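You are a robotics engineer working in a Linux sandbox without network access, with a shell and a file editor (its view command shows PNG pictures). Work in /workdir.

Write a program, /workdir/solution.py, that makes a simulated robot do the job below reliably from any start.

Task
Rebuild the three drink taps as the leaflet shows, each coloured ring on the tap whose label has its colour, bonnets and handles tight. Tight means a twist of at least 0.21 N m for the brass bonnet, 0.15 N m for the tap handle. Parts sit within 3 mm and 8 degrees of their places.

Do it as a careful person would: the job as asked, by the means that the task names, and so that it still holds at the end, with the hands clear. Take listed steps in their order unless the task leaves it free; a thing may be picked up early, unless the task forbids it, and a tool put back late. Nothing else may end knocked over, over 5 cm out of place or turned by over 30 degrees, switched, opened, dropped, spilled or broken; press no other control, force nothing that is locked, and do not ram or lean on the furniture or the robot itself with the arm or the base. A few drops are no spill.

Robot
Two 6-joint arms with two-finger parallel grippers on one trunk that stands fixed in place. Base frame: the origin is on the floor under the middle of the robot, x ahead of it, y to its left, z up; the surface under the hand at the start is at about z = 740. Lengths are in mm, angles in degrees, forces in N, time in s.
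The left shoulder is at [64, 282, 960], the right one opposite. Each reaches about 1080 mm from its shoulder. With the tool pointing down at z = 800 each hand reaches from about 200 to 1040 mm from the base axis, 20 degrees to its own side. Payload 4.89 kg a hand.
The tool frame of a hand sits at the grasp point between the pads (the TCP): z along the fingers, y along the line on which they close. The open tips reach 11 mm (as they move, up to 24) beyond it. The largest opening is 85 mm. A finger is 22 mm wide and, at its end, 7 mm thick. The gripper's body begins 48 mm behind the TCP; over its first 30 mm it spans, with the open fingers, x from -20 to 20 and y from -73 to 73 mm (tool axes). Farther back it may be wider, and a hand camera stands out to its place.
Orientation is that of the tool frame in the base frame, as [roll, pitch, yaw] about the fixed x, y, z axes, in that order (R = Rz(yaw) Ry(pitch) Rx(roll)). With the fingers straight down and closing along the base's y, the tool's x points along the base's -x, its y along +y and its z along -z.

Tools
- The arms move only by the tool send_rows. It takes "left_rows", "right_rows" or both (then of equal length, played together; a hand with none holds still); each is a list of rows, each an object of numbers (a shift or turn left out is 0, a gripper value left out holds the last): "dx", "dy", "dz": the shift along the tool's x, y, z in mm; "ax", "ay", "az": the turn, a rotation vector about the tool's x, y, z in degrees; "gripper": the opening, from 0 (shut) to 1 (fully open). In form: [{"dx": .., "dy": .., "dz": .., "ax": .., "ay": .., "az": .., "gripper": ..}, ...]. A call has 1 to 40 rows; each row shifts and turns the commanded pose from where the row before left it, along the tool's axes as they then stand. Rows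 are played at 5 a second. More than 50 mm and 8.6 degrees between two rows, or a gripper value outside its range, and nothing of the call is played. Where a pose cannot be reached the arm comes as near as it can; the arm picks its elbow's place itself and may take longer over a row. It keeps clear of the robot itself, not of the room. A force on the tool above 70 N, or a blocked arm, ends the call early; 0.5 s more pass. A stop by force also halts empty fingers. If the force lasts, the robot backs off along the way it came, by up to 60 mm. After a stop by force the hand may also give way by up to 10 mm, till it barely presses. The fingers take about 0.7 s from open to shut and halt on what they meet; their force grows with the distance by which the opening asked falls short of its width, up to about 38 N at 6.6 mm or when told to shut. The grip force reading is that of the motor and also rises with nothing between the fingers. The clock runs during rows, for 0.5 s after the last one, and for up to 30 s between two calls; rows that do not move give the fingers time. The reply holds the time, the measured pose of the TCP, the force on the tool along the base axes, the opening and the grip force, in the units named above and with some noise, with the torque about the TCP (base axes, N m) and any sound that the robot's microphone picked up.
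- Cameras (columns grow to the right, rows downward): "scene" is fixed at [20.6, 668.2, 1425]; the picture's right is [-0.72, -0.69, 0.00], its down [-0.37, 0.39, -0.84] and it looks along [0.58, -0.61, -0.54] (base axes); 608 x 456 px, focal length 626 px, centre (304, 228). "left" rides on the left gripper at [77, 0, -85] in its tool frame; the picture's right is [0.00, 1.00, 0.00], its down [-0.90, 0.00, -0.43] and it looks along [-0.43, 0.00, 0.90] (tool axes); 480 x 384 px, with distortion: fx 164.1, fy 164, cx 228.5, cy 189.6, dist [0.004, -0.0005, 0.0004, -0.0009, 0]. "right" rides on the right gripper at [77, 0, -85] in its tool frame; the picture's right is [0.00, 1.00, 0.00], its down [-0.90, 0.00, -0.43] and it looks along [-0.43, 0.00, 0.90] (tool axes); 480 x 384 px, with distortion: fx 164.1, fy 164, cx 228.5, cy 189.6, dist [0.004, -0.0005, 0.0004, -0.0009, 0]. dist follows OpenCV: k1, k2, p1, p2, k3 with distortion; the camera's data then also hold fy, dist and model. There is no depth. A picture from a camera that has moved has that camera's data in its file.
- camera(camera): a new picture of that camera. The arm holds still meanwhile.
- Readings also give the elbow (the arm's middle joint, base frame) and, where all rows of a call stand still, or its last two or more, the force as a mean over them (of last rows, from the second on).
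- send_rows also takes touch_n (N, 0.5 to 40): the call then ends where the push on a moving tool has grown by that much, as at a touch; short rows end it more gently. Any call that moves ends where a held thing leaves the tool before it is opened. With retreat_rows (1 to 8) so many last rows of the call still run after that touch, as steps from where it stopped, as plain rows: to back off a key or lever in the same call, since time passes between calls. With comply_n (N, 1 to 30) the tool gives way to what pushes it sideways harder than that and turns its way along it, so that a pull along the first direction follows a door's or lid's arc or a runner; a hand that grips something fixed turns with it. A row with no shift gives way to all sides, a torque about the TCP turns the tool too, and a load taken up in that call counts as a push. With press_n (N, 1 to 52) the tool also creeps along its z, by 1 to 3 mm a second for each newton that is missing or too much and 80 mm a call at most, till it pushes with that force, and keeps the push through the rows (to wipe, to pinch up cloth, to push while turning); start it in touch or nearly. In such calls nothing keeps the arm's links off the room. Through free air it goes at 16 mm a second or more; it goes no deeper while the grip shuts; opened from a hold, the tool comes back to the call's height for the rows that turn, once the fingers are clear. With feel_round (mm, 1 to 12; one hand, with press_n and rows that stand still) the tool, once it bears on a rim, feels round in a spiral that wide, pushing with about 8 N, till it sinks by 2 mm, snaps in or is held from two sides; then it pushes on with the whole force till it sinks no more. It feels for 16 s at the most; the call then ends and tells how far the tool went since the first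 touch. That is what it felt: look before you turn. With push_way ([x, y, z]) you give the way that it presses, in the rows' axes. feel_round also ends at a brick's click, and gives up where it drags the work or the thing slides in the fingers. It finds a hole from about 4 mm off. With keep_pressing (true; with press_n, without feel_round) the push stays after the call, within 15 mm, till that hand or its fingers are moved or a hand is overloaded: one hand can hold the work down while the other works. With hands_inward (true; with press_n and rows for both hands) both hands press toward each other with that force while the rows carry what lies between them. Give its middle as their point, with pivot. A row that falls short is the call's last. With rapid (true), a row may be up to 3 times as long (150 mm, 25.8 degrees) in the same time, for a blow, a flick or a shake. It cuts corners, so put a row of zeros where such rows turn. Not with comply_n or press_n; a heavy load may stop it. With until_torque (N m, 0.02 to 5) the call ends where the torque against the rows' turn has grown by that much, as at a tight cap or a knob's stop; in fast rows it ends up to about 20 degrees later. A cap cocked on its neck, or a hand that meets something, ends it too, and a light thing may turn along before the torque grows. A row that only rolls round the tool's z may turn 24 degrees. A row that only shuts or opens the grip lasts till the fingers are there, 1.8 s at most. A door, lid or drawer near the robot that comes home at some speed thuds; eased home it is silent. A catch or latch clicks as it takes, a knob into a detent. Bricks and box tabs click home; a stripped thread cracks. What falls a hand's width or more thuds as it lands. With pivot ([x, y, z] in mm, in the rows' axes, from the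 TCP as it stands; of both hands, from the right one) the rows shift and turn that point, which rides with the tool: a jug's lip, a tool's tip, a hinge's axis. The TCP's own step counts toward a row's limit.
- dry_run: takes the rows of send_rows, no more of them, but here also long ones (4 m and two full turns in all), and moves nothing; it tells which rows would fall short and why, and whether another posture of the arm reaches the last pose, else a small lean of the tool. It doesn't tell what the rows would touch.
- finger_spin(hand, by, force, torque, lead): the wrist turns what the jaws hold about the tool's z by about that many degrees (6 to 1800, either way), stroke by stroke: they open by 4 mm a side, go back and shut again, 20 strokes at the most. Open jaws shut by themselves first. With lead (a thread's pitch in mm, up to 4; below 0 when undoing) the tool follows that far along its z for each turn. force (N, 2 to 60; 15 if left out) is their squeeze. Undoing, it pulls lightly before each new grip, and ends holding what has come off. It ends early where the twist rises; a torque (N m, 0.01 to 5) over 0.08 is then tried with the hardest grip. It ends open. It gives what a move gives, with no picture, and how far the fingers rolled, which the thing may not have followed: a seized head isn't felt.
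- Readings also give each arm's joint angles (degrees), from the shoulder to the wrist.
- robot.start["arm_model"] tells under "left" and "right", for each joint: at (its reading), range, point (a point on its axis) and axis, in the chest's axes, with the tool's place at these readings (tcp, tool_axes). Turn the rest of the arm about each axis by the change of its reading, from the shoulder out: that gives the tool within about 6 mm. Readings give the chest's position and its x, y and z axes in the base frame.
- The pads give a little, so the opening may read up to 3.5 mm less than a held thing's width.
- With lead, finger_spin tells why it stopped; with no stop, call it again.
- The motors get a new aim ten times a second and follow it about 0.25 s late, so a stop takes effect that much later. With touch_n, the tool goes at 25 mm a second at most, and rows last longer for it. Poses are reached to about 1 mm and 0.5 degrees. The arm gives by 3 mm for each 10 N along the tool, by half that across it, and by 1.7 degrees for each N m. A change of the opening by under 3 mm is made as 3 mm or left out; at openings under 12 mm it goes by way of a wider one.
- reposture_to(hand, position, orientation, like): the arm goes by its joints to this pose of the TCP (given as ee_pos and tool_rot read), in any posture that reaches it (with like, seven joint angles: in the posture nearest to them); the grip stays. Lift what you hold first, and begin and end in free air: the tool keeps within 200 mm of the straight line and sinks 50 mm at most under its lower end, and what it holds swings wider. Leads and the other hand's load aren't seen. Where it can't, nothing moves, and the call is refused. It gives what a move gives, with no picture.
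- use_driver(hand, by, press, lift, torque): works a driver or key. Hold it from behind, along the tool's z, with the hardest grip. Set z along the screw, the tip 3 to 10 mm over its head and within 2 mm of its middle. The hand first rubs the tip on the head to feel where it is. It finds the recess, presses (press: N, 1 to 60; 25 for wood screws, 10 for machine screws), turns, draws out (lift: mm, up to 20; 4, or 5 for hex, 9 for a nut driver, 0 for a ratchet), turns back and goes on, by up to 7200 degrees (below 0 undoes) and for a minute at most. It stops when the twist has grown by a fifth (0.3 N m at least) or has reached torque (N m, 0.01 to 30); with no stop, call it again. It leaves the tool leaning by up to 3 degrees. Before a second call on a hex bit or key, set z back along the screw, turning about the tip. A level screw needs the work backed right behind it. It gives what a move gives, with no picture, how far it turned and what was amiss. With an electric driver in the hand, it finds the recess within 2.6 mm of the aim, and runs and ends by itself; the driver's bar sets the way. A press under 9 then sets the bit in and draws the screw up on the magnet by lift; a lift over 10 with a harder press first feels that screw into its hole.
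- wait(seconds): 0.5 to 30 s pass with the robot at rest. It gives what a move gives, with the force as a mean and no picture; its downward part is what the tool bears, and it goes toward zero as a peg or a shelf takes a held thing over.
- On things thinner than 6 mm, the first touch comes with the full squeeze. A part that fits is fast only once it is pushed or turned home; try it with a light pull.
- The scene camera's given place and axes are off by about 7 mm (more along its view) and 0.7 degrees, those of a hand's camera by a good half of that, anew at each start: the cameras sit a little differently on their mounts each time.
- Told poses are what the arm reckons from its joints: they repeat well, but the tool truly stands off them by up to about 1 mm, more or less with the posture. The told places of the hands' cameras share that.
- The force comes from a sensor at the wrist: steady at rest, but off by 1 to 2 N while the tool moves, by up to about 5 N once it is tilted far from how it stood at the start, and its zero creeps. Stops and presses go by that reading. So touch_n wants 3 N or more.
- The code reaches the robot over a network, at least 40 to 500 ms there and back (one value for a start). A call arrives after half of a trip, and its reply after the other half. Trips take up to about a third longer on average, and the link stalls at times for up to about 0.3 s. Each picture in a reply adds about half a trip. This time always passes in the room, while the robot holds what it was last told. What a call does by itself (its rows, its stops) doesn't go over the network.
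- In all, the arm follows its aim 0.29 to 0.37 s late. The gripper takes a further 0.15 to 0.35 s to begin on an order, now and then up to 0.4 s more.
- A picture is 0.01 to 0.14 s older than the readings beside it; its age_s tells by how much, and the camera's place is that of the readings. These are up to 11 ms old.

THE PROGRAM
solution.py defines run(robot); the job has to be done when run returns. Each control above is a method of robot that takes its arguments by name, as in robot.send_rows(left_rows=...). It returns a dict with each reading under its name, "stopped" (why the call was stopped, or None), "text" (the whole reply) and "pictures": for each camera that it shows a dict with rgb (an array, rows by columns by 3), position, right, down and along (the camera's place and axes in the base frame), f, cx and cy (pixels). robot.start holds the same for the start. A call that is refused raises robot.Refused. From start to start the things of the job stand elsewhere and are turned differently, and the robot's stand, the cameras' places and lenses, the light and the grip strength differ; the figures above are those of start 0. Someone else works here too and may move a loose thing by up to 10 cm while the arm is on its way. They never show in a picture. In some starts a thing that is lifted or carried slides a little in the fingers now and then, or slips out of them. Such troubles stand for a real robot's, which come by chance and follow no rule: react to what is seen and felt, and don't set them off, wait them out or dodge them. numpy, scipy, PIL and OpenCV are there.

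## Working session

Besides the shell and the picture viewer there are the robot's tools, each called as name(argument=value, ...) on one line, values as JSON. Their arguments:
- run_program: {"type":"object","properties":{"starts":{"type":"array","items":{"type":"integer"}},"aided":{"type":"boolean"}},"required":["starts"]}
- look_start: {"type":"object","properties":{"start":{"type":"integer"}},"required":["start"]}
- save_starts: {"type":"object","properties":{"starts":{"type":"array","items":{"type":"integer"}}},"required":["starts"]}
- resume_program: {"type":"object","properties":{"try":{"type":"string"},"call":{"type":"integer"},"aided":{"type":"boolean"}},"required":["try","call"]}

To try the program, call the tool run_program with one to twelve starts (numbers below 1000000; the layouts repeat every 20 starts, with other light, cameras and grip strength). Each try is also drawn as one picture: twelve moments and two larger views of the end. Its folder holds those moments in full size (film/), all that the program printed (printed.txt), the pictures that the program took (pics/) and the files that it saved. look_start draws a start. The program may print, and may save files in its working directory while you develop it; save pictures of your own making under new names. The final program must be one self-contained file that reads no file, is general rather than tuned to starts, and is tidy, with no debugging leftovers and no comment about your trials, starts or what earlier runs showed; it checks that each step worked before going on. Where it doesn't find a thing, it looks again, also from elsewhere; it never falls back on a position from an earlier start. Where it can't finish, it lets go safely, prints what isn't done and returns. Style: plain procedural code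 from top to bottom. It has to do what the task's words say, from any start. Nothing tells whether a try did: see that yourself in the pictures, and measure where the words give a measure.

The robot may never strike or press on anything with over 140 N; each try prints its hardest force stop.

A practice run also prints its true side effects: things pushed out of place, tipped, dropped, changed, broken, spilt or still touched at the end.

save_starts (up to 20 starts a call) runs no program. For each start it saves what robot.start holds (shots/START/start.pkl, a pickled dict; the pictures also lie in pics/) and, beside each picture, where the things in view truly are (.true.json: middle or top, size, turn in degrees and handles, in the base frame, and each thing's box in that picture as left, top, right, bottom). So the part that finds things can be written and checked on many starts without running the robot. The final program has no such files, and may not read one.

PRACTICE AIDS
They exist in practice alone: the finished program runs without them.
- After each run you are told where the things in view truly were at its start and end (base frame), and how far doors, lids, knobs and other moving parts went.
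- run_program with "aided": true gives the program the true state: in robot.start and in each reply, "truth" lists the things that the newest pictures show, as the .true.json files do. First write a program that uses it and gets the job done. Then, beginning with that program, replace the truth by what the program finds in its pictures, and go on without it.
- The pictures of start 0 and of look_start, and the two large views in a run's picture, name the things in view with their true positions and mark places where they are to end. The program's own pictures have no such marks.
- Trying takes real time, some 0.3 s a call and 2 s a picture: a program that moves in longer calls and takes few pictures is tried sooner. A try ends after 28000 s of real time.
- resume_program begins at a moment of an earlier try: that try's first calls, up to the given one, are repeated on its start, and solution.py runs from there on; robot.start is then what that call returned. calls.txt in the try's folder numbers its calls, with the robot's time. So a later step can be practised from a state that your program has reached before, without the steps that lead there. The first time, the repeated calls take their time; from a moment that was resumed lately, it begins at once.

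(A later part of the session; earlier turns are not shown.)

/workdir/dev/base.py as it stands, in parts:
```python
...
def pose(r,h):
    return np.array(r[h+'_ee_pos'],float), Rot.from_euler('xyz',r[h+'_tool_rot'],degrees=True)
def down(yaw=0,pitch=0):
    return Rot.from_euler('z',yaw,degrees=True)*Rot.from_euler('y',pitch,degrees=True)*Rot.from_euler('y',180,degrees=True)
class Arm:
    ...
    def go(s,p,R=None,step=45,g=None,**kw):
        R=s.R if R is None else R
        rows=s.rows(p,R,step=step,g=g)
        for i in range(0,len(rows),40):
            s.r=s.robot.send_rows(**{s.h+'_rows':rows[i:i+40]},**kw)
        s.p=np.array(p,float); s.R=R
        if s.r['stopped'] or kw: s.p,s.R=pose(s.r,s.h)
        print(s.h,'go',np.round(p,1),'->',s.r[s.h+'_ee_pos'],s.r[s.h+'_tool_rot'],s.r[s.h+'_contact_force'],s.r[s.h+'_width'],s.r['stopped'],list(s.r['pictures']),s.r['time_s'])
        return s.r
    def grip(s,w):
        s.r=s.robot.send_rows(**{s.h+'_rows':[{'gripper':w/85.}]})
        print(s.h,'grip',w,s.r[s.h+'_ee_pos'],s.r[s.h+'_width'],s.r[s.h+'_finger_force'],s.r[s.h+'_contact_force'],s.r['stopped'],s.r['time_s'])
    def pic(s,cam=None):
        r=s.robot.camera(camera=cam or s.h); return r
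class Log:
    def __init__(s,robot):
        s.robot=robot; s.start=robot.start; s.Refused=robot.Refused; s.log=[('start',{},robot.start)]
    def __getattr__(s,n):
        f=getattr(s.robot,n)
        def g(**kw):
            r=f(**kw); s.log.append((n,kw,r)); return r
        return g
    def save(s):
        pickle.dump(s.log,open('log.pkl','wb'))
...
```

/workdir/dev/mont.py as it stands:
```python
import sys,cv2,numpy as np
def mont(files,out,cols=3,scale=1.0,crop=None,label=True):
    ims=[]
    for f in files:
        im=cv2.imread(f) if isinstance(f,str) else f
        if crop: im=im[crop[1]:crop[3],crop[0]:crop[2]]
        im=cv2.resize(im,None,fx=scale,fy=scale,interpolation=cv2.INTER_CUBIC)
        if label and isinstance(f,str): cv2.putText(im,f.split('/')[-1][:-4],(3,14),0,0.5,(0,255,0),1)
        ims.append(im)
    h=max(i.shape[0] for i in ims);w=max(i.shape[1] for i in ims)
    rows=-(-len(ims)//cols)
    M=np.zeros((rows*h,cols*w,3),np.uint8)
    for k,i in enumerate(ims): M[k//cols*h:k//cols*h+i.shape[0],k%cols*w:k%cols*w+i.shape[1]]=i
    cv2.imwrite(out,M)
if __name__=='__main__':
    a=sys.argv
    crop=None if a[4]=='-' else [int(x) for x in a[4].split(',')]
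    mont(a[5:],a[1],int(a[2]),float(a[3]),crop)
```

```bash
cd /workdir; grep -vE "^(left_|right_|time_s|chest)" runs/004_start0/printed.txt | sed 's/stopped in row/STOP/; s/(left hand).*tool got//; s/tap lever//g' | cut -c1-190 | head -90; python3 - <<'EOF'
import pickle
log=pickle.load(open('runs/004_start0/log.pkl','rb'))
for n,kw,r in log:
    if 'feel_round' in kw: print({k:v for k,v in r.items() if k not in('text','truth') and not k.startswith('right')}); print(r['text'][-500:])
EOF
```

```text
[array([627.29392735, 192.4563853 ]), array([633.22470757, 102.45157517]), array([639.15548779,  12.44676505])]
left go [584 330 900] -> [583.9, 329.7, 900.1] [179.9, -0.1, -80.8] [0.0, 0.1, 0.5] 30.4 None [] 3.4
left go [584 330 812] -> [584.3, 330.2, 812.5] [179.8, -0.1, -80.7] [-0.4, 0.0, 0.5] 30.4 None [] 4.5
   err [-0.1 -0.2 -0.4] [ 0.11 -0.08 -0.3 ]
left go [583.9 329.8 811.6] -> [584.1, 330.2, 811.3] [179.9, -0.1, -81.2] [0.0, 0.3, 0.3] 30.4 None [] 6.4
   err [-0.1 -0.2  0.7] [ 0.11 -0.08  0.2 ]
left go [583.8 329.6 812.3] -> [583.9, 328.7, 812.2] [-179.7, 0.2, -81.2] [-0.2, 0.3, -0.1] 30.4 None [] 8.4
   err [ 0.   1.3 -0.2] [-0.24  0.27  0.2 ]
left go [583.8 330.9 812.1] -> [584.0, 330.3, 812.4] [179.9, -0.1, -80.7] [-0.1, -0.1, -0.4] 30.4 None [] 10.3
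   err [ 0.  -0.3 -0.4] [ 0.11 -0.08 -0.3 ]
left go [583.8 330.6 811.7] -> [584.2, 330.1, 811.5] [179.9, -0.1, -81.2] [0.0, -0.2, -0.1] 30.4 None [] 12.3
left grip 0 [584.3, 330.1, 811.4] 7.9 37.8 [0.0, -0.2, -0.2] None 13.8
left go [584 330 850] -> [584.1, 330.1, 849.9] [179.9, -0.1, -81.2] [-0.4, -0.1, -1.1] 7.9 None [] 15.3
left go [584 330 960] -> [583.6, 329.9, 960.6] [179.9, -0.1, -81.2] [-0.2, 0.0, -0.9] 7.9 None [] 16.6
left go [627.3 192.5 960. ] -> [628.1, 192.1, 959.7] [-179.8, 0.0, -86.2] [0.1, 0.2, -0.1] 7.9 None [] 18.2
left go [627.3 192.5 925. ] -> [627.6, 192.6, 924.9] [-179.8, 0.0, -86.2] [-0.1, 0.2, 0.0] 7.9 None [] 19.1
   err [-0.21 -0.24  0.1 ] [-0.11  0.19 -0.03]
left go [627.1 192.2 925.1] -> [627.7, 192.8, 924.8] [179.8, -0.3, -86.2] [0.1, 0.0, 0.1] 7.9 None [] 21.2
   err [-0.31 -0.24  0.1 ] [ 0.31 -0.18 -0.03]
left go [626.8 192.  925.2] -> [627.5, 192.6, 924.8] [-179.8, 0.0, -86.2] [-0.2, 0.1, 0.0] 7.9 None [] 23.2
   err [-0.21 -0.24  0.2 ] [-0.01  0.2  -0.03]
left go [626.6 191.7 925.4] -> [626.9, 191.8, 925.7] [179.9, 0.4, -86.2] [0.0, -0.1, -0.1] 7.9 None [] 25.1
   err [ 0.39  0.66 -0.7 ] [-0.39 -0.13 -0.03]
left go [627.  192.4 924.7] -> [627.6, 192.6, 924.8] [179.8, -0.3, -86.2] [0.0, -0.2, -0.1] 7.9 None [] 27.1
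TRUTH [('', [627.0, 192.0, 890.0], -86.0, 0, [858.0, 922.0]), ('', [643.0, 340.0, 777.0], -81.0, 0, [745.0, 808.0]), ('', [703.0, 349.0, 777.0], -81.0, 0, [745.0, 808.0])]
left go [627.  192.4 910. ] -> [627.4, 192.5, 909.6] [179.8, -0.3, -86.2] [-0.2, -0.2, 0.0] 7.9 None [] 30.9
[0.03, 0.0, 0.01]
left go [627.4 192.5 905. ] -> [627.7, 192.4, 905.4] [179.8, -0.3, -86.2] [0.1, -0.2, 0.1] 7.9 None [] 32.5
[0.04, 0.02, 0.01]
left go [627.7 192.4 900. ] -> [627.4, 192.3, 900.0] [179.8, -0.3, -86.2] [0.0, -0.3, 0.3] 7.9 None [] 34.4
[0.0, 0.01, 0.01]
left go [627.4 192.3 895. ] -> [627.5, 192.2, 895.1] [179.8, -0.3, -86.2] [-0.3, 0.1, 2.7] 7.9 None [] 36.1
[0.0, 0.0, 0.0]
left go [627.5 192.2 890. ] -> [627.4, 192.2, 895.1] [179.8, -0.3, -86.2] [0.4, 0.2, 1.1] 7.9 STOP 6  [] 37.9
[-0.04, 0.02, 0.0]
TRUTH [('', [627.0, 192.0, 861.0], -86.0, 0, [829.0, 892.0]), ('', [643.0, 340.0, 777.0], -81.0, 0, [745.0, 808.0]), ('', [703.0, 349.0, 777.0], -81.0, 0, [745.0, 808.0])]
left grip 30 [627.4, 192.2, 895.1] 29.5 0.0 [0.1, -0.1, 0.6] None 39.5
TRUTH [('', [626.0, 191.0, 861.0], -86.0, 2, [828.0, 893.0]), ('', [643.0, 340.0, 777.0], -81.0, 0, [745.0, 808.0]), ('', [703.0, 349.0, 777.0], -81.0, 0, [745.0, 808.0])]
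left go [627.4 192.2 960. ] -> [627.3, 192.3, 959.8] [179.8, -0.3, -86.2] [-0.1, -0.1, -0.8] 29.5 None [] 40.6
TRUTH [('', [626.0, 191.0, 861.0], -86.0, 2, [828.0, 893.0]), ('', [643.0, 340.0, 777.0], -81.0, 0, [745.0, 808.0]), ('', [703.0, 349.0, 777.0], -81.0, 0, [745.0, 808.0])]
left go [643.3 339.6 900. ] -> [643.0, 340.0, 900.2] [180.0, -0.1, -81.2] [0.0, -0.4, -0.2] 29.5 None [] 42.3
left go [643.3 339.6 812. ] -> [643.7, 340.0, 812.4] [180.0, 0.0, -81.2] [0.0, 0.0, 0.7] 29.5 None [] 43.4
   err [-0.4 -0.5 -0.4] [-0.02  0.1   0.2 ]
left go [642.9 339.1 811.6] -> [642.9, 339.2, 812.0] [-179.9, 0.0, -81.2] [-0.1, 0.2, 0.4] 29.5 None [] 45.4
   err [0.4 0.2 0.5] [-0.02  0.1   0.2 ]
left go [643.3 339.3 812.1] -> [642.8, 339.5, 812.6] [-179.9, 0.0, -80.7] [0.0, 0.1, 0.1] 29.5 None [] 47.3
   err [ 0.4  0.1 -0.5] [-0.02  0.1  -0.3 ]
left go [643.7 339.4 811.6] -> [643.8, 340.0, 811.5] [-179.9, 0.0, -80.7] [-0.1, -0.1, -0.1] 29.5 None [] 49.2
   err [-0.4 -0.4  0.5] [-0.02  0.1  -0.3 ]
left go [643.3 339.  812.1] -> [643.1, 339.6, 812.4] [179.7, -0.3, -81.2] [0.1, -0.1, -0.2] 29.5 None [] 51.2
left grip 0 [643.2, 339.4, 812.5] 7.9 37.6 [0.1, -0.2, 0.0] None 52.7
left go [643.3 339.6 850. ] -> [643.0, 339.7, 850.3] [179.4, 0.1, -81.2] [-0.3, -0.2, -0.6] 7.9 None [] 54.3
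left go [643.3 339.6 960. ] -> [643.2, 339.7, 960.2] [179.6, 0.1, -81.2] [-0.3, -0.2, -0.9] 7.9 None [] 55.5
left go [633.2 102.5 960. ] -> [633.4, 102.6, 960.0] [-179.9, 0.3, -176.2] [-0.2, 0.1, -0.6] 7.9 None [] 58.6
left go [633.2 102.5 925. ] -> [633.2, 102.5, 925.3] [-179.9, 0.4, -176.1] [0.1, -0.1, -0.3] 7.9 None [] 59.5
   err [ 0.12 -0.15 -0.3 ] [ 0.08  0.31 -0.13]
TRUTH [('', [626.0, 191.0, 861.0], -86.0, 2, [828.0, 893.0]), ('', [634.0, 102.0, 889.0], -176.0, 1, [857.0, 921.0]), ('', [703.0, 349.0, 777.0], -81.0, 0, [745.0, 808.0])]
left go [633.2 102.5 910. ] -> [633.2, 102.7, 910.2] [-179.9, 0.3, -176.1] [0.0, -0.3, 0.1] 7.9 None [] 64.4
[0.04, 0.01, -0.01]
left go [633.2 102.7 905. ] -> [632.6, 102.6, 905.8] [-179.9, 0.2, -176.1] [-1.2, -0.2, 1.9] 7.9 None [] 66.2
[0.0, 0.07, -0.01]
left go [632.6 102.6 900. ] -> [632.6, 102.7, 905.4] [-179.9, 0.3, -176.1] [-0.1, -0.4, 0.8] 7.9 STOP 4  [] 67.6
[0.03, 0.04, 0.0]
TRUTH [('', [626.0, 191.0, 861.0], -86.0, 2, [828.0, 893.0]), ('', [633.0, 102.0, 870.0], -176.0, 0, [838.0, 901.0]), ('', [703.0, 349.0, 777.0], -81.0, 0, [745.0, 808.0])]
left grip 30 [632.5, 102.7, 905.4] 29.5 0.1 [0.1, 0.0, 0.3] None 69.0
TRUTH [('', [626.0, 191.0, 861.0], -86.0, 2, [828.0, 893.0]), ('', [633.0, 102.0, 870.0], -176.0, 1, [838.0, 901.0]), ('', [703.0, 349.0, 777.0], -81.0, 0, [745.0, 808.0])]
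left go [632.6 102.7 960. ] -> [633.3, 102.7, 960.2] [-179.9, 0.3, -176.1] [-0.1, -0.2, -0.8] 29.5 None [] 70.2
TRUTH [('', [626.0, 191.0, 861.0], -86.0, 2, [828.0, 893.0]), ('', [633.0, 102.0, 870.0], -176.0, 1, [838.0, 901.0]), ('', [703.0, 349.0, 777.0], -81.0, 0, [745.0, 808.0])]
left go [702.6 349.2 900. ] -> [704.5, 348.9, 900.2] [179.7, -0.1, -81.1] [-0.5, -0.7, 0.3] 29.5 None [] 73.3
left go [702.6 349.2 812. ] -> [704.0, 349.6, 812.4] [179.7, 0.0, -81.2] [0.1, -0.3, 0.4] 29.5 None [] 74.4
   err [-1.4 -0.5 -0.6] [ 0.05 -0.3   0.2 ]
left go [701.2 348.7 811.4] -> [702.2, 347.9, 811.8] [-179.9, 0.3, -81.3] [0.3, -0.2, 0.3] 29.5 None [] 76.4
   err [0.4 1.2 0.4] [-0.31  0.05  0.2 ]
left go [701.6 349.9 811.8] -> [702.4, 349.7, 812.5] [179.8, 0.0, -80.7] [0.0, -0.1, 0.1] 29.5 None [] 78.3
   err [ 0.2 -0.6 -0.2] [ 0.05 -0.3  -0.3 ]
left go [701.8 349.3 811.6] -> [703.2, 349.2, 812.7] [-179.6, -0.1, -81.3] [0.3, -0.2, 0.1] 29.5 None [] 80.3
   err [-0.6  0.  -0.5] [0.04 0.41 0.2 ]
left go [701.2 349.3 811.1] -> [701.8, 349.0, 811.4] [179.7, 0.0, -80.7] [0.1, -0.2, 0.3] 29.5 None [] 82.2
left grip 0 [702.0, 349.0, 811.3] 7.9 37.6 [0.6, -0.3, 0.2] None 83.5
left go [702.6 349.2 850. ] -> [703.5, 349.3, 850.6] [179.7, 0.0, -80.7] [0.1, -0.4, -0.8] 7.9 None [] 85.1
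left go [702.6 349.2 960. ] -> [704.1, 348.9, 960.2] [179.6, 0.0, -80.7] [-0.1, -0.2, -0.8] 7.9 None [] 86.4
left go [639.2  13.9 960. ] -> [640.2, 14.7, 959.8] [179.6, 0.2, -86.4] [-0.1, -0.1, -0.2] 7.9 None [] 89.5
left go [639.2  13.9 925. ] -> [639.6, 14.5, 924.4] [179.6, 0.2, -86.4] [-0.2, 0.2, -0.2] 7.9 None [] 91.3
   err [-0.54 -0.55  0.6 ] [-0.17 -0.41  0.17]
left go [638.6  13.4 925.6] -> [639.0, 13.6, 925.5] [-179.7, 0.2, -86.4] [-0.1, 0.0, -0.3] 7.9 None [] 93.2
   err [ 0.26  0.25 -0.4 ] [-0.22  0.29  0.17]
left go [638.9  13.6 925.2] -> [639.0, 13.7, 925.3] [179.9, -0.2, -86.3] [-0.2, 0.0, -0.3] 7.9 None [] 95.2
   err [ 0.16  0.25 -0.4 ] [ 0.21 -0.09  0.07]
left go [639.   13.9 924.8] -> [639.0, 13.7, 925.3] [179.9, -0.2, -86.4] [-0.2, -0.3, -0.5] 7.9 None [] 97.1
   err [ 0.16  0.25 -0.4 ] [ 0.21 -0.09  0.07]
{'stopped': 'stopped in row 5 (left hand): it sank and bears again, or is held from two sides; the commanded pose is now the measured one', 'time_s': 110.8, 'left_ee_pos': [639.6, 12.6, 894.9], 'left_tool_rot': [-179.9, -0.4, -85.8], 'left_contact_force': [-0.4, -0.2, 1.1], 'left_mean force': [-1.44, -0.7, 6.54], 'left_moment': [0.05, 0.02, 0.01], 'left_width': 7.9, 'left_finger_force': 37.8, 'left_joint angles': [24.1, 34.8, 0.0, 81.3, 116.3, 89.7, 118.3], 'left_elbow': [277.9, 315.1, 1309.0], "left joints allow a turn about the tool's z of": [290.0, -50.0], 'the left tool went since the first touch': [0.4, -1.5, -11.2], 'chest position': [0.1, 0.2, 960.0], 'chest axes': [[1.0, 0.0, 0.0], [0.0, 1.0, 0.0], [0.0, 0.0, 1.0]], 'stopped in row 5 (left hand)': 'it sank and bears again, or is held from two sides; the commanded pose is now the measured one', 'pictures': {}}
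, 0.05, -0.03]
right_width: 85.2
right_finger_force: 0.0
right_joint angles: [7.9, -1.2, 0.0, 101.0, 99.9, 90.0, 7.9]
right_elbow: [51.0, -414.1, 1385.0]
left joints allow a turn about the tool's z of: [290.0, -50.0]
the left tool went since the first touch: [0.4, -1.5, -11.2]
chest position: [0.1, 0.2, 960.0]
chest axes: [[1.0, 0.0, 0.0], [0.0, 1.0, 0.0], [0.0, 0.0, 1.0]]
stopped in row 5 (left hand): it sank and bears again, or is held from two sides; the commanded pose is now the measured one
```

```bash
cd /workdir; cat > dev/e4.py <<'EOF'
def main(robot):
    L=Arm(robot,'left')
    L.go([627,192,925],down(30))
    def step(**kw):
        r=robot.send_rows(left_rows=[kw,{},{},{}]); print(kw,r['left_ee_pos'],r['left_tool_rot'],r['left_joint angles'])
    for k in range(12): step(dx=.2)
    for k in range(8): step(dx=-.2)
    for k in range(10): step(dy=.2)
    for k in range(10): step(dz=.2)
    for k in range(8): step(ax=.12)
    for k in range(8): step(az=.12)
    for k in range(8):
        r=robot.send_rows(left_rows=[{'dx':10},{'dx':-9.8},{},{},{}]); print(r['left_ee_pos'],r['left_tool_rot'])
EOF
cat dev/base.py dev/e4.py > solution.py
```

```text
(no output)
```

run_program(starts=[0])

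```text
start 0: the program ran to its end; ended at 99 s after 65 calls; force stops 0; side effects: none; picture: runs/005_start0/film.png
truly, at the start (base frame, mm): tap head middle [653.0, 103.0, 796.0], turned -86.0 degrees; tap lever middle [584.0, 330.0, 777.0], turned -81.0 degrees; nylon bush middle [580.0, -323.0, 744.0], turned -110.0 degrees; blue ring middle [441.0, 145.0, 747.0], turned 56.0 degrees; tap lever middle [643.0, 340.0, 777.0], turned -81.0 degrees; nylon bush middle [714.0, -236.0, 744.0], turned 24.0 degrees; red ring middle [688.0, -85.0, 747.0], turned -43.0 degrees; tap lever middle [703.0, 349.0, 777.0], turned -81.0 degrees; nylon bush middle [530.0, 78.0, 744.0], turned -54.0 degrees; yellow ring middle [598.0, -109.0, 747.0], turned 36.0 degrees; brass bonnet middle [529.0, -66.0, 750.0], turned -173.0 degrees; tap handle middle [575.0, 389.0, 810.0], turned 99.0 degrees; brass bonnet middle [720.0, -292.0, 750.0], turned 48.0 degrees; tap handle middle [634.0, 399.0, 810.0], turned 99.0 degrees; brass bonnet middle [542.0, -137.0, 750.0], turned -3.0 degrees; tap handle middle [693.0, 409.0, 810.0], turned 99.0 degrees
truly, at the end (base frame, mm): tap head middle [653.0, 103.0, 796.0], turned -86.0 degrees; tap lever middle [584.0, 330.0, 777.0], turned -81.0 degrees; nylon bush middle [580.0, -323.0, 744.0], turned -110.0 degrees; blue ring middle [441.0, 145.0, 747.0], turned 56.0 degrees; tap lever middle [643.0, 340.0, 777.0], turned -81.0 degrees; nylon bush middle [714.0, -236.0, 744.0], turned 24.0 degrees; red ring middle [688.0, -85.0, 747.0], turned -43.0 degrees; tap lever middle [703.0, 349.0, 777.0], turned -81.0 degrees; nylon bush middle [530.0, 78.0, 744.0], turned -54.0 degrees; yellow ring middle [598.0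, -109.0, 747.0], turned 36.0 degrees; brass bonnet middle [529.0, -66.0, 750.0], turned -173.0 degrees; tap handle middle [575.0, 389.0, 810.0], turned 99.0 degrees; brass bonnet middle [720.0, -292.0, 750.0], turned 48.0 degrees; tap handle middle [634.0, 399.0, 810.0], turned 99.0 degrees; brass bonnet middle [542.0, -137.0, 750.0], turned -3.0 degrees; tap handle middle [693.0, 409.0, 810.0], turned 99.0 degrees
4, 924.2] [-179.9, 0.0, -150.0] [9.1, 20.9, 0.0, 98.2, 119.2, 89.9, 39.1]
{'dz': 0.2} [625.5, 193.4, 924.2] [-179.9, 0.0, -150.0] [9.1, 20.9, 0.0, 98.2, 119.2, 89.9, 39.1]
{'dz': 0.2} [625.5, 193.4, 924.2] [-179.9, 0.0, -150.0] [9.1, 20.9, 0.0, 98.2, 119.2, 89.9, 39.1]
{'dz': 0.2} [625.5, 193.4, 924.2] [-179.9, 0.0, -150.0] [9.1, 20.9, 0.0, 98.2, 119.2, 89.9, 39.1]
{'dz': 0.2} [625.4, 193.4, 923.1] [-179.9, 0.0, -150.0] [9.1, 21.0, 0.0, 98.3, 119.3, 89.9, 39.1]
{'dz': 0.2} [625.4, 193.4, 923.1] [-179.9, 0.0, -150.0] [9.1, 21.0, 0.0, 98.3, 119.3, 89.9, 39.1]
{'ax': 0.12} [625.4, 193.4, 923.1] [-179.9, 0.0, -150.0] [9.1, 21.0, 0.0, 98.3, 119.3, 89.9, 39.1]
{'ax': 0.12} [625.4, 193.4, 923.1] [-179.9, 0.0, -150.0] [9.1, 21.0, 0.0, 98.3, 119.3, 89.9, 39.1]
{'ax': 0.12} [625.4, 193.4, 923.1] [-179.9, 0.0, -150.0] [9.1, 21.0, 0.0, 98.3, 119.3, 89.9, 39.1]
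{'ax': 0.12} [625.4, 193.4, 923.1] [-179.4, 0.1, -150.0] [9.0, 20.8, 0.0, 98.7, 119.9, 89.6, 39.0]
{'ax': 0.12} [625.4, 193.4, 923.1] [-179.4, 0.1, -150.0] [9.0, 20.8, 0.0, 98.7, 119.9, 89.6, 39.0]
{'ax': 0.12} [625.3, 193.4, 923.1] [-179.4, 0.1, -150.0] [9.0, 20.8, 0.0, 98.7, 119.9, 89.6, 39.0]
{'ax': 0.12} [625.3, 193.4, 923.1] [-179.4, 0.1, -150.0] [9.0, 20.8, 0.0, 98.7, 119.9, 89.6, 39.0]
{'ax': 0.12} [625.3, 193.4, 923.1] [-179.4, 0.1, -150.0] [9.0, 20.8, 0.0, 98.7, 119.9, 89.6, 39.0]
{'az': 0.12} [625.3, 193.4, 923.1] [-179.4, 0.1, -150.0] [9.0, 20.8, 0.0, 98.7, 119.9, 89.6, 39.0]
{'az': 0.12} [625.4, 193.4, 923.1] [-179.4, 0.1, -150.0] [9.0, 20.8, 0.0, 98.7, 119.9, 89.6, 39.0]
{'az': 0.12} [625.3, 193.5, 923.2] [-179.0, 0.2, -150.5] [8.9, 20.6, 0.0, 99.1, 120.5, 89.3, 38.4]
{'az': 0.12} [625.3, 193.5, 923.1] [-179.0, 0.2, -150.5] [8.9, 20.6, 0.0, 99.1, 120.5, 89.3, 38.4]
{'az': 0.12} [625.3, 193.5, 923.1] [-179.0, 0.2, -150.5] [8.9, 20.6, 0.0, 99.1, 120.5, 89.3, 38.4]
{'az': 0.12} [625.3, 193.5, 923.1] [-179.0, 0.2, -150.5] [8.9, 20.6, 0.0, 99.1, 120.5, 89.3, 38.4]
{'az': 0.12} [625.3, 193.5, 923.1] [-179.0, 0.2, -150.5] [8.9, 20.6, 0.0, 99.1, 120.5, 89.3, 38.4]
{'az': 0.12} [625.3, 193.5, 923.1] [-179.0, 0.2, -151.0] [8.9, 20.6, 0.0, 99.1, 120.5, 89.3, 37.9]
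[625.0, 192.5, 923.2] [-179.0, 0.2, -151.0]
[625.3, 192.7, 923.1] [-179.0, 0.2, -151.0]
[624.4, 193.1, 922.8] [-179.0, 0.2, -151.0]
[624.1, 192.6, 922.7] [-179.0, 0.2, -151.0]
[624.4, 192.7, 922.8] [-179.0, 0.2, -151.0]
[624.5, 192.8, 922.8] [-179.0, 0.2, -151.0]
[623.9, 192.6, 922.8] [-179.0, 0.2, -151.0]
[623.9, 192.5, 923.1] [-179.0, 0.2, -151.0]
```

```bash
cd /workdir; cat runs/005_start0/printed.txt | cut -c1-130
```

```text
left go [627 192 925] -> [626.6, 191.8, 924.8] [179.9, 0.0, -150.0] [-0.2, -0.1, 0.4] 85.2 None [] 1.7
{'dx': 0.2} [626.9, 192.1, 925.2] [-179.9, 0.0, -150.0] [9.2, 21.1, 0.0, 97.8, 119.0, 89.9, 39.2]
{'dx': 0.2} [626.9, 192.1, 925.2] [-179.9, 0.0, -150.0] [9.2, 21.1, 0.0, 97.8, 119.0, 89.9, 39.2]
{'dx': 0.2} [626.9, 192.1, 925.2] [-179.9, 0.0, -150.0] [9.2, 21.1, 0.0, 97.8, 119.0, 89.9, 39.2]
{'dx': 0.2} [626.1, 191.4, 925.2] [-179.9, 0.0, -150.0] [9.3, 21.0, 0.0, 97.9, 119.0, 89.9, 39.3]
{'dx': 0.2} [626.1, 191.4, 925.2] [-179.9, 0.0, -150.0] [9.3, 21.0, 0.0, 97.9, 119.0, 89.9, 39.3]
{'dx': 0.2} [626.1, 191.4, 925.2] [-179.9, 0.0, -150.0] [9.3, 21.0, 0.0, 97.9, 119.0, 89.9, 39.3]
{'dx': 0.2} [626.1, 191.4, 925.2] [-179.9, 0.0, -150.0] [9.3, 21.0, 0.0, 97.9, 119.0, 89.9, 39.3]
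{'dx': 0.2} [626.1, 191.4, 925.2] [-179.9, 0.0, -150.0] [9.3, 21.0, 0.0, 97.9, 119.0, 89.9, 39.3]
{'dx': 0.2} [625.6, 190.4, 925.1] [-179.9, 0.0, -150.0] [9.4, 21.0, 0.0, 98.0, 119.0, 89.9, 39.4]
{'dx': 0.2} [625.6, 190.4, 925.1] [-179.9, 0.0, -150.0] [9.4, 21.0, 0.0, 98.0, 119.0, 89.9, 39.4]
{'dx': 0.2} [625.6, 190.4, 925.1] [-179.9, 0.0, -150.0] [9.4, 21.0, 0.0, 98.0, 119.0, 89.9, 39.4]
{'dx': 0.2} [625.6, 190.4, 925.1] [-179.9, 0.0, -150.0] [9.4, 21.0, 0.0, 98.0, 119.0, 89.9, 39.4]
{'dx': -0.2} [625.6, 190.4, 925.1] [-179.9, 0.0, -150.0] [9.4, 21.0, 0.0, 98.0, 119.0, 89.9, 39.4]
{'dx': -0.2} [625.6, 190.4, 925.1] [-179.9, 0.0, -150.0] [9.4, 21.0, 0.0, 98.0, 119.0, 89.9, 39.4]
{'dx': -0.2} [625.6, 190.4, 925.1] [-179.9, 0.0, -150.0] [9.4, 21.0, 0.0, 98.0, 119.0, 89.9, 39.4]
{'dx': -0.2} [625.6, 190.4, 925.1] [-179.9, 0.0, -150.0] [9.4, 21.0, 0.0, 98.0, 119.0, 89.9, 39.4]
{'dx': -0.2} [626.1, 191.4, 925.1] [-179.9, 0.0, -150.0] [9.3, 21.0, 0.0, 97.9, 119.0, 89.9, 39.3]
{'dx': -0.2} [626.1, 191.4, 925.1] [-179.9, 0.0, -150.0] [9.3, 21.0, 0.0, 97.9, 119.0, 89.9, 39.3]
{'dx': -0.2} [626.1, 191.4, 925.1] [-179.9, 0.0, -150.0] [9.3, 21.0, 0.0, 97.9, 119.0, 89.9, 39.3]
{'dx': -0.2} [626.1, 191.4, 925.1] [-179.9, 0.0, -150.0] [9.3, 21.0, 0.0, 97.9, 119.0, 89.9, 39.3]
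{'dy': 0.2} [626.1, 191.4, 925.1] [-179.9, 0.0, -150.0] [9.3, 21.0, 0.0, 97.9, 119.0, 89.9, 39.3]
{'dy': 0.2} [626.1, 191.4, 925.1] [-179.9, 0.0, -150.0] [9.3, 21.0, 0.0, 97.9, 119.0, 89.9, 39.3]
{'dy': 0.2} [626.1, 191.4, 925.1] [-179.9, 0.0, -150.0] [9.3, 21.0, 0.0, 97.9, 119.0, 89.9, 39.3]
{'dy': 0.2} [626.2, 192.5, 925.1] [-179.9, 0.0, -150.0] [9.2, 21.0, 0.0, 98.0, 119.0, 89.9, 39.2]
{'dy': 0.2} [626.2, 192.5, 925.1] [-179.9, 0.0, -150.0] [9.2, 21.0, 0.0, 98.0, 119.0, 89.9, 39.2]
{'dy': 0.2} [626.2, 192.5, 925.0] [-179.9, 0.0, -150.0] [9.2, 21.0, 0.0, 98.0, 119.0, 89.9, 39.2]
{'dy': 0.2} [626.2, 192.5, 925.1] [-179.9, 0.0, -150.0] [9.2, 21.0, 0.0, 98.0, 119.0, 89.9, 39.2]
{'dy': 0.2} [626.2, 192.5, 925.1] [-179.9, 0.0, -150.0] [9.2, 21.0, 0.0, 98.0, 119.0, 89.9, 39.2]
{'dy': 0.2} [625.5, 193.2, 925.1] [-179.9, 0.0, -150.0] [9.1, 20.9, 0.0, 98.1, 119.0, 89.9, 39.1]
{'dy': 0.2} [625.5, 193.2, 925.1] [-179.9, 0.0, -150.0] [9.1, 20.9, 0.0, 98.1, 119.0, 89.9, 39.1]
{'dz': 0.2} [625.5, 193.2, 925.1] [-179.9, 0.0, -150.0] [9.1, 20.9, 0.0, 98.1, 119.0, 89.9, 39.1]
{'dz': 0.2} [625.6, 193.2, 925.1] [-179.9, 0.0, -150.0] [9.1, 20.9, 0.0, 98.1, 119.0, 89.9, 39.1]
{'dz': 0.2} [625.5, 193.2, 925.1] [-179.9, 0.0, -150.0] [9.1, 20.9, 0.0, 98.1, 119.0, 89.9, 39.1]
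{'dz': 0.2} [625.5, 193.4, 924.2] [-179.9, 0.0, -150.0] [9.1, 20.9, 0.0, 98.2, 119.2, 89.9, 39.1]
{'dz': 0.2} [625.5, 193.4, 924.2] [-179.9, 0.0, -150.0] [9.1, 20.9, 0.0, 98.2, 119.2, 89.9, 39.1]
{'dz': 0.2} [625.5, 193.4, 924.2] [-179.9, 0.0, -150.0] [9.1, 20.9, 0.0, 98.2, 119.2, 89.9, 39.1]
{'dz': 0.2} [625.5, 193.4, 924.2] [-179.9, 0.0, -150.0] [9.1, 20.9, 0.0, 98.2, 119.2, 89.9, 39.1]
{'dz': 0.2} [625.5, 193.4, 924.2] [-179.9, 0.0, -150.0] [9.1, 20.9, 0.0, 98.2, 119.2, 89.9, 39.1]
{'dz': 0.2} [625.4, 193.4, 923.1] [-179.9, 0.0, -150.0] [9.1, 21.0, 0.0, 98.3, 119.3, 89.9, 39.1]
{'dz': 0.2} [625.4, 193.4, 923.1] [-179.9, 0.0, -150.0] [9.1, 21.0, 0.0, 98.3, 119.3, 89.9, 39.1]
{'ax': 0.12} [625.4, 193.4, 923.1] [-179.9, 0.0, -150.0] [9.1, 21.0, 0.0, 98.3, 119.3, 89.9, 39.1]
{'ax': 0.12} [625.4, 193.4, 923.1] [-179.9, 0.0, -150.0] [9.1, 21.0, 0.0, 98.3, 119.3, 89.9, 39.1]
{'ax': 0.12} [625.4, 193.4, 923.1] [-179.9, 0.0, -150.0] [9.1, 21.0, 0.0, 98.3, 119.3, 89.9, 39.1]
{'ax': 0.12} [625.4, 193.4, 923.1] [-179.4, 0.1, -150.0] [9.0, 20.8, 0.0, 98.7, 119.9, 89.6, 39.0]
{'ax': 0.12} [625.4, 193.4, 923.1] [-179.4, 0.1, -150.0] [9.0, 20.8, 0.0, 98.7, 119.9, 89.6, 39.0]
{'ax': 0.12} [625.3, 193.4, 923.1] [-179.4, 0.1, -150.0] [9.0, 20.8, 0.0, 98.7, 119.9, 89.6, 39.0]
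{'ax': 0.12} [625.3, 193.4, 923.1] [-179.4, 0.1, -150.0] [9.0, 20.8, 0.0, 98.7, 119.9, 89.6, 39.0]
{'ax': 0.12} [625.3, 193.4, 923.1] [-179.4, 0.1, -150.0] [9.0, 20.8, 0.0, 98.7, 119.9, 89.6, 39.0]
{'az': 0.12} [625.3, 193.4, 923.1] [-179.4, 0.1, -150.0] [9.0, 20.8, 0.0, 98.7, 119.9, 89.6, 39.0]
{'az': 0.12} [625.4, 193.4, 923.1] [-179.4, 0.1, -150.0] [9.0, 20.8, 0.0, 98.7, 119.9, 89.6, 39.0]
{'az': 0.12} [625.3, 193.5, 923.2] [-179.0, 0.2, -150.5] [8.9, 20.6, 0.0, 99.1, 120.5, 89.3, 38.4]
{'az': 0.12} [625.3, 193.5, 923.1] [-179.0, 0.2, -150.5] [8.9, 20.6, 0.0, 99.1, 120.5, 89.3, 38.4]
{'az': 0.12} [625.3, 193.5, 923.1] [-179.0, 0.2, -150.5] [8.9, 20.6, 0.0, 99.1, 120.5, 89.3, 38.4]
{'az': 0.12} [625.3, 193.5, 923.1] [-179.0, 0.2, -150.5] [8.9, 20.6, 0.0, 99.1, 120.5, 89.3, 38.4]
{'az': 0.12} [625.3, 193.5, 923.1] [-179.0, 0.2, -150.5] [8.9, 20.6, 0.0, 99.1, 120.5, 89.3, 38.4]
{'az': 0.12} [625.3, 193.5, 923.1] [-179.0, 0.2, -151.0] [8.9, 20.6, 0.0, 99.1, 120.5, 89.3, 37.9]
[625.0, 192.5, 923.2] [-179.0, 0.2, -151.0]
[625.3, 192.7, 923.1] [-179.0, 0.2, -151.0]
[624.4, 193.1, 922.8] [-179.0, 0.2, -151.0]
[624.1, 192.6, 922.7] [-179.0, 0.2, -151.0]
[624.4, 192.7, 922.8] [-179.0, 0.2, -151.0]
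[624.5, 192.8, 922.8] [-179.0, 0.2, -151.0]
[623.9, 192.6, 922.8] [-179.0, 0.2, -151.0]
[623.9, 192.5, 923.1] [-179.0, 0.2, -151.0]
```

```bash
cd /workdir; python3 - <<'EOF'
s=open('dev/base.py').read()
s=s.replace("""        if s.r['stopped'] or kw: s.p,s.R=pose(s.r,s.h)
""","""        q,Q=pose(s.r,s.h)
        if s.r['stopped'] and 'line' in s.r['stopped']: s.p[2]=q[2]
        elif s.r['stopped'] or 'press_n' in kw: s.p,s.R=q,Q
        elif not kw and np.linalg.norm(q-s.p)>0.7: s.p=s.p+0.7*(q-s.p)
""").replace("s.r['stopped'],list(s.r['pictures']),","(s.r['stopped'] or '')[:90],")
s=s.replace("class Log:","""def extra(r):
    return {k:v for k,v in r.items() if k not in('text','truth','pictures','chest position','chest axes','left_elbow') and not k.startswith('right') and not k.startswith('stopped in')}
class Log:""")
open('dev/base.py','w').write(s)
EOF
cat > dev/e5.py <<'EOF'
def main(robot):
    L=Arm(robot,'left')
    t=np.array([627.3,192.5])
    def tr(tag):
        r=L.pic(); print('TRUTH',tag,len(robot.log)-1,[(x['name'],x['centre'],x['yaw'],x['tilt'],x['foot_top_z']) for x in r['truth'] if np.hypot(*(np.array(x['centre'][:2])-t))<20])
    def call(n,**kw):
        r=getattr(robot,n)(**kw); L.p,L.R=pose(r,'left'); L.r=r; print(n,{k:v for k,v in kw.items() if 'rows' not in k},extra(r)); return r
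    def pick(p,z,w):
        L.go([L.p[0],L.p[1],1000]); L.go([*p,1000],down(0),g=w/85); L.go([*p,820]); L.pic(); L.go([*p,z]); L.pic(); L.grip(0); L.pic(); L.go([*p,1000]); L.pic()
    def put(z0,z1,w,press=8):
        L.go([*t,1000],down(4)); L.go([*t,z0+15]); L.go([*t,z0]); tr('hover')
        r=L.go([*t,z1],step=2,touch_n=4); tr('touch')
        call('send_rows',left_rows=[{}]*5,press_n=press,feel_round=3); tr('felt')
        r=L.go([L.p[0],L.p[1],z1],step=2,touch_n=6); tr('down')
    def leave(w):
        L.grip(w); tr('open'); L.go([L.p[0],L.p[1],L.p[2]+50]); tr('up')
    L.go([*t,1000],down(4)); L.go([*t,925]); tr('bare')
    pick((530,78),765,40); put(922,870,40); leave(35)
    pick((529,-66),766,55); put(923,855,50)
    call('finger_spin',hand='left',by=360,force=20,torque=0.3,lead=1.5); tr('spun')
    call('finger_spin',hand='left',by=1080,force=20,torque=0.3,lead=1.5); tr('spun')
    leave(50)
EOF
cat dev/base.py dev/e5.py > solution.py
```

```text
(no output)
```

resume_program(try="runs/004_start0", call=97, aided=true)

```text
start 0: the program ran to its end; ended at 191 s after 55 calls; force stops 0; side effects: none; picture: runs/006_start0/film.png
truly, at the start (base frame, mm): tap head middle [653.0, 103.0, 796.0], turned -86.0 degrees; tap lever middle [584.0, 330.0, 777.0], turned -81.0 degrees; nylon bush middle [580.0, -323.0, 744.0], turned -110.0 degrees; blue ring middle [441.0, 145.0, 747.0], turned 56.0 degrees; tap lever middle [643.0, 340.0, 777.0], turned -81.0 degrees; nylon bush middle [714.0, -236.0, 744.0], turned 24.0 degrees; red ring middle [688.0, -85.0, 747.0], turned -43.0 degrees; tap lever middle [703.0, 349.0, 777.0], turned -81.0 degrees; nylon bush middle [530.0, 78.0, 744.0], turned -54.0 degrees; yellow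 ring middle [598.0, -109.0, 747.0], turned 36.0 degrees; brass bonnet middle [529.0, -66.0, 750.0], turned -173.0 degrees; tap handle middle [575.0, 389.0, 810.0], turned 99.0 degrees; brass bonnet middle [720.0, -292.0, 750.0], turned 48.0 degrees; tap handle middle [634.0, 399.0, 810.0], turned 99.0 degrees; brass bonnet middle [542.0, -137.0, 750.0], turned -3.0 degrees; tap handle middle [693.0, 409.0, 810.0], turned 99.0 degrees
truly, at the end (base frame, mm): tap head middle [653.0, 103.0, 796.0], turned -86.0 degrees; tap lever middle [627.0, 190.0, 861.0], turned -86.0 degrees; nylon bush middle [580.0, -323.0, 744.0], turned -110.0 degrees; blue ring middle [441.0, 145.0, 747.0], turned 56.0 degrees; tap lever middle [633.0, 102.0, 869.0], turned -176.0 degrees; nylon bush middle [714.0, -236.0, 744.0], turned 24.0 degrees; red ring middle [688.0, -85.0, 747.0], turned -43.0 degrees; tap lever middle [638.0, 13.0, 861.0], turned -86.0 degrees; nylon bush middle [627.0, 191.0, 856.0], turned -51.0 degrees; yellow ring middle [598.0, -109.0, 747.0], turned 36.0 degrees; brass bonnet middle [530.0, 11.0, 750.0], turned -172.0 degrees; tap handle middle [575.0, 389.0, 810.0], turned 99.0 degrees; brass bonnet middle [720.0, -292.0, 750.0], turned 48.0 degrees; tap handle middle [634.0, 399.0, 810.0], turned 99.0 degrees; brass bonnet middle [542.0, -137.0, 750.0], turned -3.0 degrees; tap handle middle [693.0, 409.0, 810.0], turned 99.0 degrees
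 -0.32, 7.98], 'left_moment': [-0.03, 0.03, -0.01], 'left_width': 0.0, 'left_finger_force': 24.9, 'left_joint angles': [9.1, 21.9, 0.0, 98.2, 120.1, 90.0, 13.0], "left joints allow a turn about the tool's z of": [180.0, -160.0], 'the left tool went since the first touch': [0.8, 0.6, 0.0]}
TRUTH felt 45 [('tap lever', [627.0, 191.0, 861.0], -85.0, 2, [829.0, 893.0]), ('nylon bush', [627.0, 191.0, 856.0], -50.0, 0, [852.0, 860.0])]
left go [629. 193. 855.] -> [629.0, 193.1, 915.9] [-180.0, -0.1, -176.1] [-0.1, -0.4, 1.6] 0.0 stopped in row 3 (left hand): the force on the tool changed by as much as was asked; the c 183.8
TRUTH down 47 [('tap lever', [627.0, 191.0, 861.0], -85.0, 2, [829.0, 893.0]), ('nylon bush', [627.0, 191.0, 856.0], -50.0, 0, [852.0, 860.0])]
finger_spin {'hand': 'left', 'by': 360, 'force': 20, 'torque': 0.3, 'lead': 1.5} {'stopped': 'the jaws are shut, and hold nothing', 'time_s': 186.1, 'left_ee_pos': [629.0, 193.1, 915.8], 'left_tool_rot': [179.9, -0.1, -176.1], 'left_contact_force': [-0.1, -0.3, 0.3], 'left_mean force': [-0.13, -0.27, 0.3], 'left_moment': [0.03, -0.01, 0.0], 'left_width': 0.0, 'left_finger_force': 24.9, 'left_joint angles': [9.1, 21.9, 0.0, 98.1, 119.9, 90.0, 13.0], 'fingers rolled': 0.0, 'strokes': 0}
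TRUTH spun 49 [('tap lever', [627.0, 191.0, 860.0], -85.0, 2, [828.0, 893.0]), ('nylon bush', [627.0, 191.0, 856.0], -50.0, 0, [852.0, 860.0])]
finger_spin {'hand': 'left', 'by': 1080, 'force': 20, 'torque': 0.3, 'lead': 1.5} {'stopped': 'the jaws are shut, and hold nothing', 'time_s': 188.4, 'left_ee_pos': [629.0, 193.1, 915.8], 'left_tool_rot': [179.9, -0.1, -176.1], 'left_contact_force': [0.0, -0.3, 0.1], 'left_mean force': [-0.12, -0.27, 0.2], 'left_moment': [0.03, 0.02, 0.0], 'left_width': 0.0, 'left_finger_force': 24.9, 'left_joint angles': [9.1, 21.9, 0.0, 98.1, 119.9, 90.1, 13.0], 'fingers rolled': 0.0, 'strokes': 0}
TRUTH spun 51 [('tap lever', [627.0, 191.0, 860.0], -85.0, 2, [828.0, 893.0]), ('nylon bush', [627.0, 191.0, 856.0], -50.0, 0, [852.0, 860.0])]
left grip 50 [628.8, 193.2, 915.8] 49.9 0.1 [-0.1, -0.1, 0.0] None 190.0
TRUTH open 53 [('tap lever', [627.0, 190.0, 861.0], -86.0, 3, [828.0, 893.0]), ('nylon bush', [627.0, 191.0, 856.0], -51.0, 1, [852.0, 860.0])]
left go [629.  193.1 965.8] -> [629.5, 194.1, 965.6] [179.9, 0.0, -176.1] [0.1, -0.1, -0.6] 49.9  191.2
TRUTH up 55 [('tap lever', [627.0, 190.0, 861.0], -86.0, 3, [828.0, 893.0]), ('nylon bush', [627.0, 191.0, 856.0], -51.0, 1, [852.0, 860.0])]
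```

```bash
cd /workdir; cat > dev/show.sh <<'EOF'
sed -E "s/'left_joint angles': \[[^]]*\], //; s/left_//g; s/tap lever/lev/g; s/\.0([],])/\1/g; s/stopped in row/STOP/g; s/\(left hand\)//g; s/the force on the tool changed by as much as was asked.*c /TOUCH /; s/; the commanded pose is now the measured one//; s/left joints allow a turn about the tool's z of/turn/; s/'//g" $1 | cut -c1-${2:-330}
EOF
sh dev/show.sh runs/006_start0/printed.txt | head -48; python3 - <<'EOF'
import pickle,numpy as np,sys,cv2
sys.path.insert(0,'dev')
from mont import mont
log=pickle.load(open('runs/006_start0/log.pkl','rb'))
ims=[]
for i,(n,kw,r) in enumerate(log):
    if n=='camera':
        im=r['pictures']['left']['rgb'][110:290,145:325,::-1]
        im=cv2.resize(im,None,fx=2,fy=2,interpolation=cv2.INTER_CUBIC); cv2.putText(im,str(i),(3,20),0,.7,(0,255,0),2); ims.append(im)
mont(ims[:15],'v/m.png',5)
EOF
```

```text
left go [ 627.3  192.5 1000. ] -> [627.8, 192.2, 998.8] [179.8, 0, -176.1] [-0.6, 0, -0.2] 29.5  118.9
left go [627.3 192.5 925. ] -> [626.2, 193.4, 924.7] [179.9, -0.1, -176] [-0.1, -0.1, 0.5] 29.5  120.0
TRUTH bare 3 [(lev, [626, 191, 861], -86, 2, [828, 893])]
left go [ 626.5  193.1 1000. ] -> [627.1, 192.6, 999.6] [179.9, 0, -176] [0, -0.2, -0.4] 29.5  121.2
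left go [ 530   78 1000] -> [529.1, 77.5, 999.9] [179.8, -0.1, 179.8] [0.3, 0.2, 0.1] 40.4  122.7
left go [530  78 820] -> [529.5, 79.2, 819.9] [179.9, -0.2, 179.8] [0.1, -0.1, 0.6] 40.4  124.1
left go [530  78 765] -> [530.4, 78.5, 764.7] [179.9, -0.2, 179.8] [0.1, -0.2, 0.5] 40.4  125.3
left grip 0 [530.4, 78.5, 764.8] 20.8 37.3 [0.1, -0.2, 0.5] None 126.9
left go [ 530   78 1000] -> [530.9, 77.3, 1000.7] [179.9, -0.2, 179.8] [0, -0.4, -0.6] 20.8  128.9
left go [ 627.3  192.5 1000. ] -> [627.6, 192, 1000.2] [180, -0.2, -176.1] [-0.5, -0.5, -0.4] 20.8  130.5
left go [627.3 192.5 937. ] -> [627, 192.2, 936.7] [179.6, 0, -176.1] [-0.1, -0.2, 0.1] 20.8  131.7
left go [627.3 192.5 922. ] -> [627.5, 192.2, 922.2] [179.7, 0, -176.1] [0, 0, 0.3] 20.8  132.6
TRUTH hover 17 [(lev, [626, 191, 861], -86, 2, [828, 893]), (nylon bush, [627, 191, 901], -50, 0, [897, 905])]
left go [627.3 192.5 870. ] -> [627.5, 192, 877.5] [179.7, 0, -176.1] [-0.3, -0.3, 0.9] 20.8 STOP 24 : the force on the tool changed by as much as was asked; the  138.2
TRUTH touch 19 [(lev, [627, 191, 861], -86, 2, [829, 893]), (nylon bush, [627, 191, 857], -50, 0, [853, 861])]
send_rows {press_n: 8, feel_round: 3} {stopped: STOP 5 : it sank and bears again, or is held from two sides, time_s: 145.5, ee_pos: [626.3, 191.8, 877.5], tool_rot: [179.4, 1, -176], contact_force: [0.6, -0.2, 1.3], mean force: [-1.16, 0.2, 7.85], moment: [0.02, 0.02, 0], width: 20.8, finger_force: 38, "turn": [180, -160], the l
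TRUTH felt 21 [(lev, [626, 191, 861], -85, 2, [829, 893]), (nylon bush, [626, 191, 856], -50, 1, [852, 861])]
left go [626.3 191.8 870. ] -> [626.5, 191.8, 877.4] [179.4, 1, -176] [0.3, -0.2, 1.2] 20.8 STOP 4 : TOUCH 146.8
TRUTH down 23 [(lev, [626, 191, 861], -85, 2, [829, 893]), (nylon bush, [627, 191, 856], -50, 1, [852, 860])]
left grip 35 [626.4, 191.8, 877.4] 34.8 0.1 [-0.1, -0.1, 0.2] None 148.2
TRUTH open 25 [(lev, [627, 191, 861], -85, 2, [828, 893]), (nylon bush, [627, 191, 856], -50, 1, [852, 861])]
left go [626.3 191.8 927.4] -> [626.2, 191.9, 926.9] [179.5, 1, -176] [-0.1, 0, -0.6] 34.8  149.4
TRUTH up 27 [(lev, [627, 191, 861], -85, 2, [828, 893]), (nylon bush, [627, 191, 856], -50, 1, [852, 861])]
left go [ 626.3  191.8 1000. ] -> [625.8, 191.8, 999.9] [179.5, 1, -176] [0.2, -0.3, -0.6] 34.8  150.6
left go [ 529  -66 1000] -> [528.4, -66.6, 999.9] [179.7, -0.2, -179.8] [-0.2, 0, 0] 54.8  152.7
left go [529 -66 820] -> [528.2, -65.6, 819.8] [179.9, -0.3, -179.8] [-0.1, -0.6, 0.2] 54.8  154.2
left go [529 -66 766] -> [529.1, -66, 765.8] [179.9, -0.3, -179.8] [0, -0.4, 0.3] 54.8  155.4
left grip 0 [529, -65.7, 765.7] 0.0 25.3 [0.2, -0.1, 0.3] None 156.9
left go [ 529  -66 1000] -> [528.8, -65.5, 1000.4] [179.9, -0.2, -179.8] [-0.3, -0.4, -1] 0.0  158.9
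left go [ 627.3  192.5 1000. ] -> [628.4, 193.2, 999.8] [-179.7, -0.1, -176.1] [-0.4, -0.2, 0.1] 0.0  161.1
left go [627.3 192.5 938. ] -> [626.6, 192.1, 937.9] [179.9, -0.1, -176.1] [-0.4, 0, 0.4] 0.0  162.2
left go [627.3 192.5 923. ] -> [627.7, 193.1, 923.2] [179.9, -0.1, -176.1] [0.3, -0.3, 0.2] 0.0  163.1
TRUTH hover 41 [(lev, [627, 191, 861], -85, 2, [828, 893]), (nylon bush, [627, 191, 856], -50, 1, [852, 861])]
left go [627.3 192.5 855. ] -> [628, 193, 915.8] [179.9, -0.1, -176.1] [-0.2, -0.1, 1.4] 0.0 STOP 7 : TOUCH 165.1
TRUTH touch 43 [(lev, [627, 191, 860], -85, 2, [828, 893]), (nylon bush, [627, 191, 856], -50, 0, [852, 860])]
send_rows {press_n: 8, feel_round: 3} {stopped: None, time_s: 182.5, ee_pos: [629, 193, 915.8], tool_rot: [-180, 0, -176.1], contact_force: [-0.4, -0.3, 6.6], mean force: [-0.51, -0.32, 7.98], moment: [-0.03, 0.03, -0.01], width: 0, finger_force: 24.9, "turn": [180, -160], the left tool went since the first touch: [0.8, 0.6, 0]}
TRUTH felt 45 [(lev, [627, 191, 861], -85, 2, [829, 893]), (nylon bush, [627, 191, 856], -50, 0, [852, 860])]
left go [629. 193. 855.] -> [629, 193.1, 915.9] [-180, -0.1, -176.1] [-0.1, -0.4, 1.6] 0.0 STOP 3 : TOUCH 183.8
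TRUTH down 47 [(lev, [627, 191, 861], -85, 2, [829, 893]), (nylon bush, [627, 191, 856], -50, 0, [852, 860])]
finger_spin {hand: left, by: 360, force: 20, torque: 0.3, lead: 1.5} {stopped: the jaws are shut, and hold nothing, time_s: 186.1, ee_pos: [629, 193.1, 915.8], tool_rot: [179.9, -0.1, -176.1], contact_force: [-0.1, -0.3, 0.3], mean force: [-0.13, -0.27, 0.3], moment: [0.03, -0.01, 0], width: 0, finger_force: 24.9, fingers rolled
TRUTH spun 49 [(lev, [627, 191, 860], -85, 2, [828, 893]), (nylon bush, [627, 191, 856], -50, 0, [852, 860])]
finger_spin {hand: left, by: 1080, force: 20, torque: 0.3, lead: 1.5} {stopped: the jaws are shut, and hold nothing, time_s: 188.4, ee_pos: [629, 193.1, 915.8], tool_rot: [179.9, -0.1, -176.1], contact_force: [0, -0.3, 0.1], mean force: [-0.12, -0.27, 0.2], moment: [0.03, 0.02, 0], width: 0, finger_force: 24.9, fingers rolled: 0
TRUTH spun 51 [(lev, [627, 191, 860], -85, 2, [828, 893]), (nylon bush, [627, 191, 856], -50, 0, [852, 860])]
left grip 50 [628.8, 193.2, 915.8] 49.9 0.1 [-0.1, -0.1, 0] None 190.0
TRUTH open 53 [(lev, [627, 190, 861], -86, 3, [828, 893]), (nylon bush, [627, 191, 856], -51, 1, [852, 860])]
left go [629.  193.1 965.8] -> [629.5, 194.1, 965.6] [179.9, 0, -176.1] [0.1, -0.1, -0.6] 49.9  191.2
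TRUTH up 55 [(lev, [627, 190, 861], -86, 3, [828, 893]), (nylon bush, [627, 191, 856], -51, 1, [852, 860])]
```

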